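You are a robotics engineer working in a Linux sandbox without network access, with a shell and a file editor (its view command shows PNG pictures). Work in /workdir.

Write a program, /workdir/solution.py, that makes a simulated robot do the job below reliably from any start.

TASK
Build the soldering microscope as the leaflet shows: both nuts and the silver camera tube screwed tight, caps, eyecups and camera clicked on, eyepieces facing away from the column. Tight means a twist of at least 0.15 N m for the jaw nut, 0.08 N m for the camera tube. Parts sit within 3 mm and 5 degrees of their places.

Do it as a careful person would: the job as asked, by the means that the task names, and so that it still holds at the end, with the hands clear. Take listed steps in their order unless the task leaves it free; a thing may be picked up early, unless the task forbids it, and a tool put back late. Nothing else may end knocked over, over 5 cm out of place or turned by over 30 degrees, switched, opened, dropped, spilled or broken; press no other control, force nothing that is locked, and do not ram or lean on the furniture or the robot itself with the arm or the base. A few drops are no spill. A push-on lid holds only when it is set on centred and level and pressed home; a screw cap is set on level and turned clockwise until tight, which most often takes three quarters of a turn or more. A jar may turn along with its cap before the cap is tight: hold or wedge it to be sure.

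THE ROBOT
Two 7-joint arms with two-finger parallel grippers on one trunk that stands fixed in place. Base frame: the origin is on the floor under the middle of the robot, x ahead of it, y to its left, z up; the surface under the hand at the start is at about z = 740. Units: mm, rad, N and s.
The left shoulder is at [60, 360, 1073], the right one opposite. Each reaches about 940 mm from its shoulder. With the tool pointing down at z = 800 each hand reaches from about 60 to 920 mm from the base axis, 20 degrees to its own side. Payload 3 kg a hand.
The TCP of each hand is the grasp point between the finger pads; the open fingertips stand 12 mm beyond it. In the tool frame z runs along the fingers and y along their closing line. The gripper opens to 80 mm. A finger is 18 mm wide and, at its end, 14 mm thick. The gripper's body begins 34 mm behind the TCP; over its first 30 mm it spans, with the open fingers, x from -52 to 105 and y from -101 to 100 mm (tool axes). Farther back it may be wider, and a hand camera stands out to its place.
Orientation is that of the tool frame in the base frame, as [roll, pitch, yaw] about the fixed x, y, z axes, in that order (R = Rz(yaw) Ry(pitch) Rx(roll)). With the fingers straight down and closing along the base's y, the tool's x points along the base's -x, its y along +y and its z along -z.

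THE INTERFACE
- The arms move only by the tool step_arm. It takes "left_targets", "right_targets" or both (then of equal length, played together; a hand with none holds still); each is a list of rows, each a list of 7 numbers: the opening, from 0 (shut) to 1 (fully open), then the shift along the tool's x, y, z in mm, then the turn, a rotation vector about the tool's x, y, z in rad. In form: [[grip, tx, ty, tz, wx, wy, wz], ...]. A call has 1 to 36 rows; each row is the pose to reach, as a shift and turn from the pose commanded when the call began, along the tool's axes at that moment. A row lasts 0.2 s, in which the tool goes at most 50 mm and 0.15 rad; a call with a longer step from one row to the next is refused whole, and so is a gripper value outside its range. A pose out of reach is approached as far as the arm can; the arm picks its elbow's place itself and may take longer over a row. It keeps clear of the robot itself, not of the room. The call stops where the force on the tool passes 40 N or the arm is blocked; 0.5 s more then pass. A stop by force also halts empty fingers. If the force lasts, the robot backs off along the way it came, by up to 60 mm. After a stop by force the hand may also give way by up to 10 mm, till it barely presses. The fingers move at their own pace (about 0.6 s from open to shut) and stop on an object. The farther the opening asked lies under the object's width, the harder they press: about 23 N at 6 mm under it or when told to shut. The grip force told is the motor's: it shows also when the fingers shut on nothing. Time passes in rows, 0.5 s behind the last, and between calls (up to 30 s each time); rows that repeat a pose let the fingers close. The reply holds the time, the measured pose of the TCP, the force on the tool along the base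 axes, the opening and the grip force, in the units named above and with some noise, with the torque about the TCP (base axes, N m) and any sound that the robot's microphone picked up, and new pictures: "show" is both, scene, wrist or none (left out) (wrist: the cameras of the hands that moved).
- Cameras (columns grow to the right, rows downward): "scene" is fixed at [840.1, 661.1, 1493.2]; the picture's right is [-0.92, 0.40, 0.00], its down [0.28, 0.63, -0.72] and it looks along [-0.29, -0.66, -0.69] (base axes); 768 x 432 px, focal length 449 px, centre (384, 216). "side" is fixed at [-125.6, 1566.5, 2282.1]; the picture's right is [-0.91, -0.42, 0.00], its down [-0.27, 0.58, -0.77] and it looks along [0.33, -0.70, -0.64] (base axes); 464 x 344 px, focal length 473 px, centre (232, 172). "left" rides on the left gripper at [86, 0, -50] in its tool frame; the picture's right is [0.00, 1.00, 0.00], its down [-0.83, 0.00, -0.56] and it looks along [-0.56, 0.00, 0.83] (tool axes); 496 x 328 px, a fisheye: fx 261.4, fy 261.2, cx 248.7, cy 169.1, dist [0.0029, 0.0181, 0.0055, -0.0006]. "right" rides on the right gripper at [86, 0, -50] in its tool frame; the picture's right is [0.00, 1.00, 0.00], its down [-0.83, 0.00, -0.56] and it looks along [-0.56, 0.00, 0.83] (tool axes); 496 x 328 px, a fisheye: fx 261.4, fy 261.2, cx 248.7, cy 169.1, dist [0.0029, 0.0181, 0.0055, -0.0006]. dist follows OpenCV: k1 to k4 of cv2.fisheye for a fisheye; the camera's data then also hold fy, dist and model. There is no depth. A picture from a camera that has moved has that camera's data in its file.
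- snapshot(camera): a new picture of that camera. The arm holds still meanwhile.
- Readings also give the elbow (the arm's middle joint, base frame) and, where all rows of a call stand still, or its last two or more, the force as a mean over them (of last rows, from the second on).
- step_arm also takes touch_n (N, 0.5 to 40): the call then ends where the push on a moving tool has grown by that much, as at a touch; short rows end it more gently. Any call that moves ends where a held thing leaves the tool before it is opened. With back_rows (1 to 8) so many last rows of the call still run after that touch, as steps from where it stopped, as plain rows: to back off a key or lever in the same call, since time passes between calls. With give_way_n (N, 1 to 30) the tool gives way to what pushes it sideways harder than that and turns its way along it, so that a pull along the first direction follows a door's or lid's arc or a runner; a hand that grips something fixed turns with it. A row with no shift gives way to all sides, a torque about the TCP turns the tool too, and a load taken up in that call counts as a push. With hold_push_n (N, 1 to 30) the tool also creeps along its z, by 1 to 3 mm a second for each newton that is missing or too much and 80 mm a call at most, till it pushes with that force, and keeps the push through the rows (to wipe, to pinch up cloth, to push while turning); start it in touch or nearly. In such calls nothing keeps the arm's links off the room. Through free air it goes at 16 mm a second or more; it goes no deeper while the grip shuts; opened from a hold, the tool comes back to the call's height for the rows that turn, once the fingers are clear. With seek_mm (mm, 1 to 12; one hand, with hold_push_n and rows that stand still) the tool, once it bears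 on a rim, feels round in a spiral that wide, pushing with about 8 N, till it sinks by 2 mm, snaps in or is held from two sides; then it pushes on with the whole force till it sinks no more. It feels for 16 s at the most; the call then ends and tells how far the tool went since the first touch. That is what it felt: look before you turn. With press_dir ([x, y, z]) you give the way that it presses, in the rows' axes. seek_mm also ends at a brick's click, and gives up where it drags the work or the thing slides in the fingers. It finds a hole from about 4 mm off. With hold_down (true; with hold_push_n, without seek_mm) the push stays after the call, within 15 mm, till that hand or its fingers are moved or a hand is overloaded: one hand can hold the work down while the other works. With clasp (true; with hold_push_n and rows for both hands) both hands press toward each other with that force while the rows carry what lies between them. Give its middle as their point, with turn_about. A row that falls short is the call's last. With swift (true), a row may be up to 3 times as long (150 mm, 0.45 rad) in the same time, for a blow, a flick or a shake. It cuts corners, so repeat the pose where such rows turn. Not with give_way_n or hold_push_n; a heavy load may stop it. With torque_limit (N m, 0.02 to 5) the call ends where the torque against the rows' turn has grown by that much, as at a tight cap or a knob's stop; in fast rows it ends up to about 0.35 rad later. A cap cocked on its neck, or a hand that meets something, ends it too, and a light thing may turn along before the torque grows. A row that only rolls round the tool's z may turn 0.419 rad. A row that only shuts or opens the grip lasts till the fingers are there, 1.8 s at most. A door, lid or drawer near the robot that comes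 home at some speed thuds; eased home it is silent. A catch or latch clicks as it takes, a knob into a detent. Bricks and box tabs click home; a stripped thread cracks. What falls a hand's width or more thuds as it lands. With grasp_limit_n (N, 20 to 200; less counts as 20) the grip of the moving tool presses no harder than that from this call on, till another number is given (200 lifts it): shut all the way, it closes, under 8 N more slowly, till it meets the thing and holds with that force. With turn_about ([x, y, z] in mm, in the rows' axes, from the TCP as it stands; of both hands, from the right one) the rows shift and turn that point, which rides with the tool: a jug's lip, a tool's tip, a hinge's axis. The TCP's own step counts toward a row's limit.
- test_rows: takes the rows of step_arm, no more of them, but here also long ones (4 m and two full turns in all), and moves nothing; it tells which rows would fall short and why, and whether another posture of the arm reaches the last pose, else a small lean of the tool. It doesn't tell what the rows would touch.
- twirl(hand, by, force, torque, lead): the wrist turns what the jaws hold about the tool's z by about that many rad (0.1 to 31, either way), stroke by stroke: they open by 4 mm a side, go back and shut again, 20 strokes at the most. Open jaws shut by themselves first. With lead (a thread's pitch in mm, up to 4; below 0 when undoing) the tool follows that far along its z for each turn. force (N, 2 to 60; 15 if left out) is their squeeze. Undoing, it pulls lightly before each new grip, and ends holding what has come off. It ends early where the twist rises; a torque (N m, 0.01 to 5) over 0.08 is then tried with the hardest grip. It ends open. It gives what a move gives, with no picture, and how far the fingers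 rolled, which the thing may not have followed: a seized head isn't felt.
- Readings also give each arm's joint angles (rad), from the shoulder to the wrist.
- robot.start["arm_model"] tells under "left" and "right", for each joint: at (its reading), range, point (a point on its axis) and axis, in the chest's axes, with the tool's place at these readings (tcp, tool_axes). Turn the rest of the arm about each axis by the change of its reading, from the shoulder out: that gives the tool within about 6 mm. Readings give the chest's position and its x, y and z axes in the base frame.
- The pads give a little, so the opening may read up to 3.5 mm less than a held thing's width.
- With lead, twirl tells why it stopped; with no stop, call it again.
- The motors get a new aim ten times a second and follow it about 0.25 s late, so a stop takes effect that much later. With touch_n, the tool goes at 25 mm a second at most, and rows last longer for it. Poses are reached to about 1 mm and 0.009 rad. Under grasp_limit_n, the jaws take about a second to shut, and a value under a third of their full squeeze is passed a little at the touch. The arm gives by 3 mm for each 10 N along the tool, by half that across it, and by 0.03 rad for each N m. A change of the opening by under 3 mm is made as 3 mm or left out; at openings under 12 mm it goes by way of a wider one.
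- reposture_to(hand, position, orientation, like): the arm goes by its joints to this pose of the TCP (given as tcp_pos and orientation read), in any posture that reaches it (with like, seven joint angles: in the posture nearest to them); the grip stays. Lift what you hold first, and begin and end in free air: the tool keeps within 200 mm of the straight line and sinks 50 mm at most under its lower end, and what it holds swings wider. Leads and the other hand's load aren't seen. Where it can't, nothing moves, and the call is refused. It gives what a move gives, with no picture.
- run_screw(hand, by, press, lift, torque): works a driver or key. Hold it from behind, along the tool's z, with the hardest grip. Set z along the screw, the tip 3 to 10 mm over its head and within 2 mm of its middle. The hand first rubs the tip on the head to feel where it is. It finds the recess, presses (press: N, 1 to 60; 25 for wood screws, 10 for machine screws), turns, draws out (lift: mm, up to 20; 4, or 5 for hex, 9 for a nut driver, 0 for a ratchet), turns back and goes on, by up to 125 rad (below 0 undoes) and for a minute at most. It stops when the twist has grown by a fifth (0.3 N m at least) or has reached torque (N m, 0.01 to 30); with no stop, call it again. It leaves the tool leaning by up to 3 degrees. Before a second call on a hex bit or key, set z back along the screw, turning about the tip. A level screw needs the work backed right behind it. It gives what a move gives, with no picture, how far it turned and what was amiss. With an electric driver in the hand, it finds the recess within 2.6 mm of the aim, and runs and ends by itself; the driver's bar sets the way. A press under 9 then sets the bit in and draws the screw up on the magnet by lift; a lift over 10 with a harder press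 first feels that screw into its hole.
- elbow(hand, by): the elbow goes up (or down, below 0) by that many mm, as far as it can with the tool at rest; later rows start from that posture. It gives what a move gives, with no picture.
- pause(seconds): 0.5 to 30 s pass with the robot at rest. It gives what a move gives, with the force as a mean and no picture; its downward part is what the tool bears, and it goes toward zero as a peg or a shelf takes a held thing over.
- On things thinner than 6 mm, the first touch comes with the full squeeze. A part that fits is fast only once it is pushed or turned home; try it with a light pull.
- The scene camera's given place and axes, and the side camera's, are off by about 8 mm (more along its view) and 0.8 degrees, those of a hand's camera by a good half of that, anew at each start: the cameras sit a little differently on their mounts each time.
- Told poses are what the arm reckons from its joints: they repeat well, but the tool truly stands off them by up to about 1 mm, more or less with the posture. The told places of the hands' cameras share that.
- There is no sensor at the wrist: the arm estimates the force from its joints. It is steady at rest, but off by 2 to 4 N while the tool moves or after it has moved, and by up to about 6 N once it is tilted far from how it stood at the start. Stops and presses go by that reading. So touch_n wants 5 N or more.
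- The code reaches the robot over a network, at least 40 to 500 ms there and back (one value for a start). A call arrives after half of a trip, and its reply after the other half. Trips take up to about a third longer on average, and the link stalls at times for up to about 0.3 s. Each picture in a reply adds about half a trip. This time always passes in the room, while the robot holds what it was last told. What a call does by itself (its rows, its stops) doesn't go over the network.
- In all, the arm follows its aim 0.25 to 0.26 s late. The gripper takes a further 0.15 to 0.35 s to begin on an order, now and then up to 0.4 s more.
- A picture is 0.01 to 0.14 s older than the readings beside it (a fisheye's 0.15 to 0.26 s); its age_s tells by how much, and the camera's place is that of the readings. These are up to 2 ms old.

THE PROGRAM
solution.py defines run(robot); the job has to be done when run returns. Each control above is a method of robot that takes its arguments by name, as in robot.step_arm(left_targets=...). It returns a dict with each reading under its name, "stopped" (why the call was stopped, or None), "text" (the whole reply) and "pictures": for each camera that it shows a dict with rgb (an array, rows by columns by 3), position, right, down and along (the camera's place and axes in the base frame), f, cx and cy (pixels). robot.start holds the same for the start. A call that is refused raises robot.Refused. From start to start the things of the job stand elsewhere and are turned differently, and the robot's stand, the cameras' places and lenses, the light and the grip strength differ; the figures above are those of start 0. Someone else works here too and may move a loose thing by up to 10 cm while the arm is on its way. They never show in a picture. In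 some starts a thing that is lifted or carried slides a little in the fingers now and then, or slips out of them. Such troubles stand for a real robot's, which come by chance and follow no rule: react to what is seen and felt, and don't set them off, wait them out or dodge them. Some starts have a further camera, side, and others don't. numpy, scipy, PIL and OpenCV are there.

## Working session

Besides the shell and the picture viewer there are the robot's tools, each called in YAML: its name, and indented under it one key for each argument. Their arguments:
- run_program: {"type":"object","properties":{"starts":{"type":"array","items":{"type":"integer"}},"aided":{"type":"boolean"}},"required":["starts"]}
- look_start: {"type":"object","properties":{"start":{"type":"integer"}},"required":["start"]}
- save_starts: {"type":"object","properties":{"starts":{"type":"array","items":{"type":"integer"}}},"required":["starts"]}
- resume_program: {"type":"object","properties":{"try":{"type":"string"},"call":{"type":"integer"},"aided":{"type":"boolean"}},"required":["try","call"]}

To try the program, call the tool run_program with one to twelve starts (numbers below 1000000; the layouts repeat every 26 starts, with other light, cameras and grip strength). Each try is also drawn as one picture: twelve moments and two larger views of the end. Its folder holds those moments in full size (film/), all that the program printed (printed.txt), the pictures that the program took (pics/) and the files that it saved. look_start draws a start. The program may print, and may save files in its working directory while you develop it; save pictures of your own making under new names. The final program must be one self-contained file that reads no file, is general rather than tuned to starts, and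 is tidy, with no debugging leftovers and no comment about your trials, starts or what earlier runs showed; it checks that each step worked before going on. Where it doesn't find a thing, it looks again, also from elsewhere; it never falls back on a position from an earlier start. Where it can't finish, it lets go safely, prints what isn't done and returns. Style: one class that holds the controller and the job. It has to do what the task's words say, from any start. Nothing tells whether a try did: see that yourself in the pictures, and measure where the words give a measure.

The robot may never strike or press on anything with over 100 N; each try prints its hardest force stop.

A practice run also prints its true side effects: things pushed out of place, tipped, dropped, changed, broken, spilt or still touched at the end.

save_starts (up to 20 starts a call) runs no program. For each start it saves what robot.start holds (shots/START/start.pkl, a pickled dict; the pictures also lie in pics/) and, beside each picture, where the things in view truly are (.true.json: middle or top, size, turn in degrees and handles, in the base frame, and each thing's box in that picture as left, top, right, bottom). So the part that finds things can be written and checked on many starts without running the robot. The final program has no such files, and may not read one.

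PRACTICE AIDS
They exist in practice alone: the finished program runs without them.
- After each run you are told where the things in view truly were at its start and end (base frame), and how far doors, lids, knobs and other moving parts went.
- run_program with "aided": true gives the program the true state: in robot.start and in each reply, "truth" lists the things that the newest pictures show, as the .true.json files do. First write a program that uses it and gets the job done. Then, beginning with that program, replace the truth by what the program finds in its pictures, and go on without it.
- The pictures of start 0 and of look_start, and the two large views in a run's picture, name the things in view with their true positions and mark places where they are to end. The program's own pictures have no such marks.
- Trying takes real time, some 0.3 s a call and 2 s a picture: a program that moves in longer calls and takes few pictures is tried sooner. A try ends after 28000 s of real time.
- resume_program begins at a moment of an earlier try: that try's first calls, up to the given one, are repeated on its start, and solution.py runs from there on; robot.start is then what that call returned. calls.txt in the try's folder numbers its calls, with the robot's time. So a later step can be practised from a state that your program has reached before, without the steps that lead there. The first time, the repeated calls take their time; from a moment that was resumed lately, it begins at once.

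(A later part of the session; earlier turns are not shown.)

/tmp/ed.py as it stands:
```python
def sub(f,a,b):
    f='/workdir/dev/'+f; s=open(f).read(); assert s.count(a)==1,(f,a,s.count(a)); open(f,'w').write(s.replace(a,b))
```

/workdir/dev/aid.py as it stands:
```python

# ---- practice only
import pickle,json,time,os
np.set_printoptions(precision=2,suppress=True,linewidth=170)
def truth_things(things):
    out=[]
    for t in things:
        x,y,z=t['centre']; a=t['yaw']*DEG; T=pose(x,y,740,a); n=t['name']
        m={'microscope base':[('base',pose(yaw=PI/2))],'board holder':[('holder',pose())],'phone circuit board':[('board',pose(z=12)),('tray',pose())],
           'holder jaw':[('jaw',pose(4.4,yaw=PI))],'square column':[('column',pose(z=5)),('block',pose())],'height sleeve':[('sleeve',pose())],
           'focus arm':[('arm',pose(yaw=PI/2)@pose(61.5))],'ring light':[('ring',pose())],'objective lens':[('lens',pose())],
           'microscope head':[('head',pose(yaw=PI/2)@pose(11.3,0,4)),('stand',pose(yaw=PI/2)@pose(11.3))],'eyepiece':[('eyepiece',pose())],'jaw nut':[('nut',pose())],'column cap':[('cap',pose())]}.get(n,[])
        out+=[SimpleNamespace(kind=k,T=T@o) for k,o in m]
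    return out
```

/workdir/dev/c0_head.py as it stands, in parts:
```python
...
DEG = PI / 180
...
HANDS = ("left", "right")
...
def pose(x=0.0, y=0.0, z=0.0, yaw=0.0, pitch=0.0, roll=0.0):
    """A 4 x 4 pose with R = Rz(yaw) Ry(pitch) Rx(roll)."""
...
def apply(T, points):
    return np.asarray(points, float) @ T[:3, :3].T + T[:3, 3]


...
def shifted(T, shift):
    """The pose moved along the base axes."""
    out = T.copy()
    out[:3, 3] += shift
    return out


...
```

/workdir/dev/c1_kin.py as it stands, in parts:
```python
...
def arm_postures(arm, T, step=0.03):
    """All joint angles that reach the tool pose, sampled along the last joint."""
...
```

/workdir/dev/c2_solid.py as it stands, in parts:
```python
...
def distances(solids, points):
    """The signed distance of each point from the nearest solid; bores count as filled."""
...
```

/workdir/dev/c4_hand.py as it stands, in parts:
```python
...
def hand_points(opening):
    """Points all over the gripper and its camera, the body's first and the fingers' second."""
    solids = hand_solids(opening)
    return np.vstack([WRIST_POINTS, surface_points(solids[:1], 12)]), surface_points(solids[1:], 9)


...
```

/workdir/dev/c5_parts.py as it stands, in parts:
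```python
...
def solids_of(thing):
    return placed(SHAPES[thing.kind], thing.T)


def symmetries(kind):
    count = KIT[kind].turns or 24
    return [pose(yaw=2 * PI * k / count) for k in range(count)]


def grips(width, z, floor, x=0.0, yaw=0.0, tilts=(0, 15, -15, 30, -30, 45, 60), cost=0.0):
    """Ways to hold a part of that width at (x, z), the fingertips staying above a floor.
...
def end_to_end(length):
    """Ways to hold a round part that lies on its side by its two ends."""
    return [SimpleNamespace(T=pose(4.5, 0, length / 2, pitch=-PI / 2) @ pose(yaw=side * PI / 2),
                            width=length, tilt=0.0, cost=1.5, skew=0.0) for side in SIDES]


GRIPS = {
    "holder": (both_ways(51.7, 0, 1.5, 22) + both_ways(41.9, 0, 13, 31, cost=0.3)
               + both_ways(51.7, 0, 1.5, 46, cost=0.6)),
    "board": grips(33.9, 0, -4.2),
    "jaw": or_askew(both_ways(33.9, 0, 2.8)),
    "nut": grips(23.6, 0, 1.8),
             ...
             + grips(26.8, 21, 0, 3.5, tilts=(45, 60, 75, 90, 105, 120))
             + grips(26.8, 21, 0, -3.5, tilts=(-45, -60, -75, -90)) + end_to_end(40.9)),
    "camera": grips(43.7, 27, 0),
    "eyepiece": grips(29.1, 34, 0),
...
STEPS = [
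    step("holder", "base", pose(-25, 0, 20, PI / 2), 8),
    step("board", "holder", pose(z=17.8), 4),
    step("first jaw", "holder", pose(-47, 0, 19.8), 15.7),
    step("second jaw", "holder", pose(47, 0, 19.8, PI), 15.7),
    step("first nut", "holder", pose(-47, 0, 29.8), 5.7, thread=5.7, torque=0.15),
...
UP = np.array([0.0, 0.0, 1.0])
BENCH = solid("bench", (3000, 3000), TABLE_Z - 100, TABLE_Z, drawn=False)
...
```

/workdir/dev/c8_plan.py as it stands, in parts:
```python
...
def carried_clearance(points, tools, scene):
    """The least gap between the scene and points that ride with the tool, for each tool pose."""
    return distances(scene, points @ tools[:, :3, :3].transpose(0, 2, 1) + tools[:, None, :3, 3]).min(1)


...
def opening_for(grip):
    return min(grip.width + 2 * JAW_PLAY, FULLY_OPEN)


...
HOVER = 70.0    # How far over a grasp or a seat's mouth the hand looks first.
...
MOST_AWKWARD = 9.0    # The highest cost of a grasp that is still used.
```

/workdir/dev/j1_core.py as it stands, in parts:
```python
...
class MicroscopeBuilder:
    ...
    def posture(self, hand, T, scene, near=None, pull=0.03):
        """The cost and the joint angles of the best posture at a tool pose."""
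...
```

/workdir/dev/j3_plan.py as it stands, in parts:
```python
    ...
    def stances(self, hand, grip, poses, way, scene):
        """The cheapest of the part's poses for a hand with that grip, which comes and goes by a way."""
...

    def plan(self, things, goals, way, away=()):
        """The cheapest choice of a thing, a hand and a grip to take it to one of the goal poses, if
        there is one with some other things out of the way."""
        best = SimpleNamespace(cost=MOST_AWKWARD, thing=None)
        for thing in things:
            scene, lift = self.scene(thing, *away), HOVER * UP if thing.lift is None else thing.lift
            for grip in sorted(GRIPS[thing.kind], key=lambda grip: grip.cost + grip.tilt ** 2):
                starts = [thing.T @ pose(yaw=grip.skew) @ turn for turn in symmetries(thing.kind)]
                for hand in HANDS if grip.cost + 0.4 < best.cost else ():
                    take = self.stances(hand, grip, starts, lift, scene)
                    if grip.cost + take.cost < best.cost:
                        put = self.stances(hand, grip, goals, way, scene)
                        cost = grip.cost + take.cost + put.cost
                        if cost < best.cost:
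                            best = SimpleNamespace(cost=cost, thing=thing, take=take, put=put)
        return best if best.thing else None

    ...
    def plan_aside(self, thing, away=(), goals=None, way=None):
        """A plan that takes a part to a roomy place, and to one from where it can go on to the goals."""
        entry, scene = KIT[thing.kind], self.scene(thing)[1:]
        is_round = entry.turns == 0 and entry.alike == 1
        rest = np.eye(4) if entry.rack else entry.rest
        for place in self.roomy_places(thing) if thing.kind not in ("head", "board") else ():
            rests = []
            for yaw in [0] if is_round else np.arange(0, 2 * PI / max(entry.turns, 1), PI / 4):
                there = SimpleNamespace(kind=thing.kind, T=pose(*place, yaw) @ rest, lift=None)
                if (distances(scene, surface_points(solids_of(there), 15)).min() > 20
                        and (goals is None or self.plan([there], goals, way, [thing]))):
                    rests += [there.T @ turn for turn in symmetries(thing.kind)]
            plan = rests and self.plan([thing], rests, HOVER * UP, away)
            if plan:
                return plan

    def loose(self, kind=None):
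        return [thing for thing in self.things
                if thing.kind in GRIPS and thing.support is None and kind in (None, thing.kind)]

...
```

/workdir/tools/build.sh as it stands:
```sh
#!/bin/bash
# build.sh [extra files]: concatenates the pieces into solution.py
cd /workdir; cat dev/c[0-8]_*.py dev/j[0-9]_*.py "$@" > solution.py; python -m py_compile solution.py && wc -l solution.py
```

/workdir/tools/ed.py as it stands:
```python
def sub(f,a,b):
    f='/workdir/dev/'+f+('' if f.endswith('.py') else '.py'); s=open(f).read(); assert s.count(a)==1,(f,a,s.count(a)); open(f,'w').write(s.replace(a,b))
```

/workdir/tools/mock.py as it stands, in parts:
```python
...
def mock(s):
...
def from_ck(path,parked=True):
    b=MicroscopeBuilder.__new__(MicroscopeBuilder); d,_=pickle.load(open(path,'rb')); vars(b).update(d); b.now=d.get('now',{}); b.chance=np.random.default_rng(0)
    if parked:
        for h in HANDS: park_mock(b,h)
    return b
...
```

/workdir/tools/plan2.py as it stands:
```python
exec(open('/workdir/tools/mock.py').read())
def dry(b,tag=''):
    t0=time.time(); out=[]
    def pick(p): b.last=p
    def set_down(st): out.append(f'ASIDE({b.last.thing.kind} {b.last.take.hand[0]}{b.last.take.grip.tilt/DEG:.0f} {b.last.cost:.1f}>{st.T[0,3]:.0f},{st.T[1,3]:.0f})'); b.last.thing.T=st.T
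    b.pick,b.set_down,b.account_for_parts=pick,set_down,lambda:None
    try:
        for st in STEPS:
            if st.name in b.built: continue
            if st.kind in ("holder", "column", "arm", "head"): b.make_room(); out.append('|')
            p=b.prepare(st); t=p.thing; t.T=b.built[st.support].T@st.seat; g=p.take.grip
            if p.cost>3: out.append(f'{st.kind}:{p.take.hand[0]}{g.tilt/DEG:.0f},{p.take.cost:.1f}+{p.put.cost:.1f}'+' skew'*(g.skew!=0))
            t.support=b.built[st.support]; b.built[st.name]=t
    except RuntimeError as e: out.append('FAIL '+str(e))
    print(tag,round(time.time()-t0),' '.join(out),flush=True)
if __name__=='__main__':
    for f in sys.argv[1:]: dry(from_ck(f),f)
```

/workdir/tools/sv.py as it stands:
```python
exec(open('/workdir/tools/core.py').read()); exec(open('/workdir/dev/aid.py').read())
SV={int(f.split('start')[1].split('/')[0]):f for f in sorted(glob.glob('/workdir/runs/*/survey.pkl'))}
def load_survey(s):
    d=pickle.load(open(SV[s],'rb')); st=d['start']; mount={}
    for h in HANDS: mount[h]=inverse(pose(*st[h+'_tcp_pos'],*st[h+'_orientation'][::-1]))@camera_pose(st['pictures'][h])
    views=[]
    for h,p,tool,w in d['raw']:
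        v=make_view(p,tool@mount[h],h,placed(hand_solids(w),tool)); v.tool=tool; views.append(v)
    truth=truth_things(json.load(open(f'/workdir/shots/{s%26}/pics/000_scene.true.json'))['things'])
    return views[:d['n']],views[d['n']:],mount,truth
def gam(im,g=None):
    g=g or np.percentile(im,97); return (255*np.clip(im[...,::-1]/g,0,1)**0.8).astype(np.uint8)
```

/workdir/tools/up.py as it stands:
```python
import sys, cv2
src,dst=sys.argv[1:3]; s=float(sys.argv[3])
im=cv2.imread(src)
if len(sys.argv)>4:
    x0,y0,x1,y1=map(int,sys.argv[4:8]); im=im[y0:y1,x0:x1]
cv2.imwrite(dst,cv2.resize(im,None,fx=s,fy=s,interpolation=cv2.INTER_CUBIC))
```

```bash
cd /workdir; export OMP_NUM_THREADS=1 OPENBLAS_NUM_THREADS=1; cat > /tmp/t.py <<'E'
exec(open('/workdir/tools/mock.py').read())
b=from_ck('/workdir/runs/028_start18/ck_second_jaw.pkl')
t=b.loose('tube')[0]
scene=b.scene(t,*b.loose('head'),*b.loose('ring'))
G=grips(26.8,21,0,8,tilts=(45,60,75,90,105,120,135))+grips(26.8,21,0,-8,tilts=(-45,-60,-75,-90,-120,-135))+grips(26.8,21,0,11,tilts=(45,60,120,135))+grips(26.8,21,0,-11,tilts=(-45,-60,-120,-135))
for g in G:
    for h in HANDS:
        for k in symmetries('tube'):
            tool=t.T@k@g.T
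            if tool[2,2]>-.2: continue
            n=len(arm_postures(b.arms[h],tool,0.1))
            if not n: continue
            body,fing=hand_points(opening_for(g)); path=np.array([shifted(tool,HOVER*UP*s) for s in (0,.2,1)])
            bg,fg=carried_clearance(body,path,scene).min(),carried_clearance(fing,path,scene).min()
            if fg>-4: print(h,round(g.tilt/DEG),g.T[0,3],tool[:3,2].round(2),n,'body',round(bg,1),'fing',round(fg,1),'post',b.posture(h,tool,scene)[0])
E
python /tmp/t.py; python tools/up.py shots/18/pics/000_scene.png view/s18.png 2 2>/dev/null || ls shots/18 shots/18/pics
```

```text
right 135 8.0 [ 0.65 -0.33 -0.68] 6 body -0.5 fing -2.1 post inf
right -135 -8.0 [ 0.65 -0.33 -0.68] 4 body -25.3 fing -2.1 post inf
right 120 11.0 [ 0.52 -0.16 -0.84] 5 body 12.8 fing 0.8 post 3.680307507081802
right 135 11.0 [ 0.65 -0.33 -0.68] 9 body 0.5 fing 0.8 post inf
right -120 -11.0 [ 0.52 -0.16 -0.84] 7 body -7.5 fing 0.8 post 3.6616177001624486
right -135 -11.0 [ 0.65 -0.33 -0.68] 7 body -22.4 fing 0.8 post inf
```

```bash
cd /workdir; export OMP_NUM_THREADS=1 OPENBLAS_NUM_THREADS=1; cat > /tmp/e.py <<'E'
exec(open('tools/ed.py').read())
sub('c5_parts','''             + grips(26.8, 21, 0, -3.5, tilts=(-45, -60, -75, -90)) + end_to_end(40.9)),''','''             + grips(26.8, 21, 0, -3.5, tilts=(-45, -60, -75, -90)) + end_to_end(40.9)
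             + grips(26.8, 24, 0, 11, tilts=(60,), cost=2.0) + grips(26.8, 11, 0, 11, tilts=(120,), cost=2.0)),''')
E
python /tmp/e.py; python tools/plan2.py runs/028_start18/ck_second_jaw.pkl; tools/build.sh dev/aid.py dev/log.py
```

```text
runs/028_start18/ck_second_jaw.pkl 176 ASIDE(column l0 0.1>582,365) jaw:l15,2.2+1.0 | sleeve:l70,3.8+3.0 | | FAIL no hand can get at the tube
2118 solution.py
```

```bash
cd /workdir; export OMP_NUM_THREADS=1 OPENBLAS_NUM_THREADS=1; cat > /tmp/t.py <<'E'
exec(open('/workdir/tools/mock.py').read())
b=from_ck('/workdir/runs/028_start18/ck_second_jaw.pkl')
t=b.loose('tube')[0]
for st in STEPS[:13]:
    if st.name not in b.built:
        u=b.loose(st.kind)[0]; u.T=b.built[st.support].T@st.seat; u.support=b.built[st.support]; b.built[st.name]=u
scene=b.scene(t)
G=[g for z in (11,16,21,26) for x in (9,11) for g in grips(26.8,z,0,x,tilts=(112,120,128))]+GRIPS['tube'][-4:]
for g in G:
    for h in ['right']:
        for k in symmetries('tube'):
            tool=t.T@k@g.T
            if tool[2,2]>-.2: continue
            n=len(arm_postures(b.arms[h],tool,0.1))
            if not n: continue
            body,fing=hand_points(opening_for(g)); path=np.array([shifted(tool,HOVER*UP*s) for s in (0,.2,1)])
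            bg,fg=carried_clearance(body,path,scene).min(),carried_clearance(fing,path,scene).min()
            if fg>-1: print(h,round(g.tilt/DEG),g.T[:3,3],tool[:3,2].round(2),n,'body',round(bg,1),'fing',round(fg,1),'post',b.posture(h,tool,scene)[0],b.stances(h,g,[t.T@k],HOVER*UP,scene).cost)
E
python /tmp/t.py
```

```text
right 112 [ 9.  0. 11.] [ 0.44 -0.07 -0.9 ] 5 body 18.7 fing -0.7 post inf inf
right 112 [11.  0. 11.] [ 0.44 -0.07 -0.9 ] 4 body 20.6 fing 1.2 post inf inf
right 120 [11.  0. 11.] [ 0.52 -0.16 -0.84] 11 body 9.8 fing 0.8 post inf inf
right 128 [11.  0. 11.] [ 0.6  -0.25 -0.76] 9 body -1.7 fing 0.7 post inf inf
right 120 [11.  0. 16.] [ 0.52 -0.16 -0.84] 8 body 12.3 fing 0.8 post inf inf
right 128 [11.  0. 16.] [ 0.6  -0.25 -0.76] 9 body 1.0 fing 0.7 post inf inf
right 120 [11.  0. 21.] [ 0.52 -0.16 -0.84] 5 body 12.8 fing 0.8 post inf inf
right 128 [11.  0. 21.] [ 0.6  -0.25 -0.76] 7 body 3.7 fing 0.7 post inf inf
right 128 [11.  0. 26.] [ 0.6  -0.25 -0.76] 4 body 6.4 fing 0.7 post inf inf
right 0 [ 4.5   0.   20.45] [ 0.47  0.53 -0.71] 6 body -4.8 fing 1.3 post 2.9918193655633507 inf
right 0 [ 4.5   0.   20.45] [ 0.57  0.65 -0.5 ] 15 body -7.9 fing 1.4 post inf inf
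right 0 [ 4.5   0.   20.45] [ 0.64  0.73 -0.26] 8 body -24.7 fing 2.3 post inf inf
right 0 [ 4.5   0.   20.45] [ 0.33  0.38 -0.87] 4 body -4.1 fing 2.1 post 3.055664280305974 inf
right 0 [ 4.5   0.   20.45] [ 0.47  0.53 -0.71] 11 body -27.5 fing 1.3 post 2.7846603581611786 inf
right 0 [ 4.5   0.   20.45] [ 0.57  0.65 -0.5 ] 17 body -49.4 fing 1.4 post inf inf
right 0 [ 4.5   0.   20.45] [ 0.64  0.73 -0.26] 10 body -49.9 fing 2.3 post inf inf
right 120 [11.  0. 11.] [ 0.52 -0.16 -0.84] 11 body 9.8 fing 0.8 post inf inf
```

```bash
cd /workdir; export OMP_NUM_THREADS=1 OPENBLAS_NUM_THREADS=1; cat > /tmp/t.py <<'E'
exec(open('/workdir/tools/mock.py').read())
b=from_ck('/workdir/runs/028_start18/ck_second_jaw.pkl')
t=b.loose('tube')[0]
for g in GRIPS['tube'][-4:]:
    for h in ['right']:
        for k in [pose(yaw=a*DEG) for a in range(0,360,5)]:
            tool=t.T@k@g.T
            if tool[2,2]>-.6: continue
            n=len(arm_postures(b.arms[h],tool,0.1))
            if not n: continue
            body,fing=hand_points(opening_for(g)); P=apply(tool,body)
            if carried_clearance(fing,tool[None],BENCH)[0]<0: continue
            gaps={u.kind:round(distances(solids_of(u),P).min(),1) for u in b.things if u is not t}
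            print(round(g.tilt/DEG),tool[:3,2].round(2),{k:float(v) for k,v in gaps.items() if v<15},round(b.posture(h,tool,BENCH)[0],1))
E
python /tmp/t.py
```

```text
0 [ 0.38  0.43 -0.82] {'base': 14.1, 'head': -13.4, 'stand': 1.2} 5.1
0 [ 0.42  0.48 -0.77] {'base': 10.7, 'head': -13.7, 'stand': -4.8} 2.7
0 [ 0.47  0.53 -0.71] {'base': 7.1, 'head': -15.2, 'stand': -4.8} 1.6
0 [ 0.5   0.58 -0.64] {'base': 3.5, 'head': -18.1, 'stand': -7.2} 1.5
0 [ 0.33  0.38 -0.87] {'head': -9.4, 'stand': -4.1} 2.8
0 [ 0.38  0.43 -0.82] {'base': 14.1, 'head': -13.4, 'stand': -5.4} 1.5
0 [ 0.42  0.48 -0.77] {'base': 10.7, 'head': -13.7, 'stand': -5.4} 1.2
0 [ 0.47  0.53 -0.71] {'base': 7.1, 'head': -15.2, 'stand': -5.3} 1.3
0 [ 0.5   0.58 -0.64] {'base': 3.5, 'head': -18.1, 'stand': -4.0} 1.5
120 [ 0.52 -0.16 -0.84] {'base': 12.3, 'head': 10.7} 1.9
```

```bash
cd /workdir; export OMP_NUM_THREADS=1 OPENBLAS_NUM_THREADS=1; cat > /tmp/e.py <<'E'
exec(open('tools/ed.py').read())
sub('j3_plan','def plan(self, things, goals, way, away=()):','def plan(self, things, goals, way, away=(), most=MOST_AWKWARD):')
sub('j3_plan','best = SimpleNamespace(cost=MOST_AWKWARD, thing=None)','best = SimpleNamespace(cost=most, thing=None)')
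sub('j3_plan','self.plan([thing], rests, HOVER * UP, away)','self.plan([thing], rests, HOVER * UP, away, MOST_AWKWARD + 3)')
E
python /tmp/e.py; python tools/plan2.py runs/028_start18/ck_second_jaw.pkl; tools/build.sh dev/aid.py dev/log.py
```

```text
runs/028_start18/ck_second_jaw.pkl 177 ASIDE(column l0 0.1>582,365) jaw:l15,2.2+1.0 | sleeve:l70,3.8+3.0 | | FAIL no hand can get at the tube
2118 solution.py
```

```bash
cd /workdir; export OMP_NUM_THREADS=1 OPENBLAS_NUM_THREADS=1; cat > /tmp/t.py <<'E'
exec(open('/workdir/tools/mock.py').read())
b=from_ck('/workdir/runs/028_start18/ck_second_jaw.pkl')
t=b.loose('tube')[0]; g=GRIPS['tube'][-1]
for away in ([],b.loose('ring'),b.loose('nut'),b.loose('ring')+b.loose('camera')+b.loose('eyepiece'),b.loose('head')):
  for z in (11,16,21):
    g=grips(26.8,z,0,11,tilts=(120,))[0]
    print([u.kind for u in away],z,b.stances('right',g,[t.T@k for k in symmetries('tube')],HOVER*UP,b.scene(t,*away)).cost)
E
python /tmp/t.py
```

```text
[] 11 inf
[] 16 inf
[] 21 inf
['ring'] 11 inf
['ring'] 16 inf
['ring'] 21 inf
['nut', 'nut'] 11 inf
['nut', 'nut'] 16 inf
['nut', 'nut'] 21 inf
['ring', 'camera', 'eyepiece', 'eyepiece'] 11 inf
['ring', 'camera', 'eyepiece', 'eyepiece'] 16 inf
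['ring', 'camera', 'eyepiece', 'eyepiece'] 21 inf
['head'] 11 4.560027311684241
['head'] 16 4.917454338793607
['head'] 21 5.545101155947606
```

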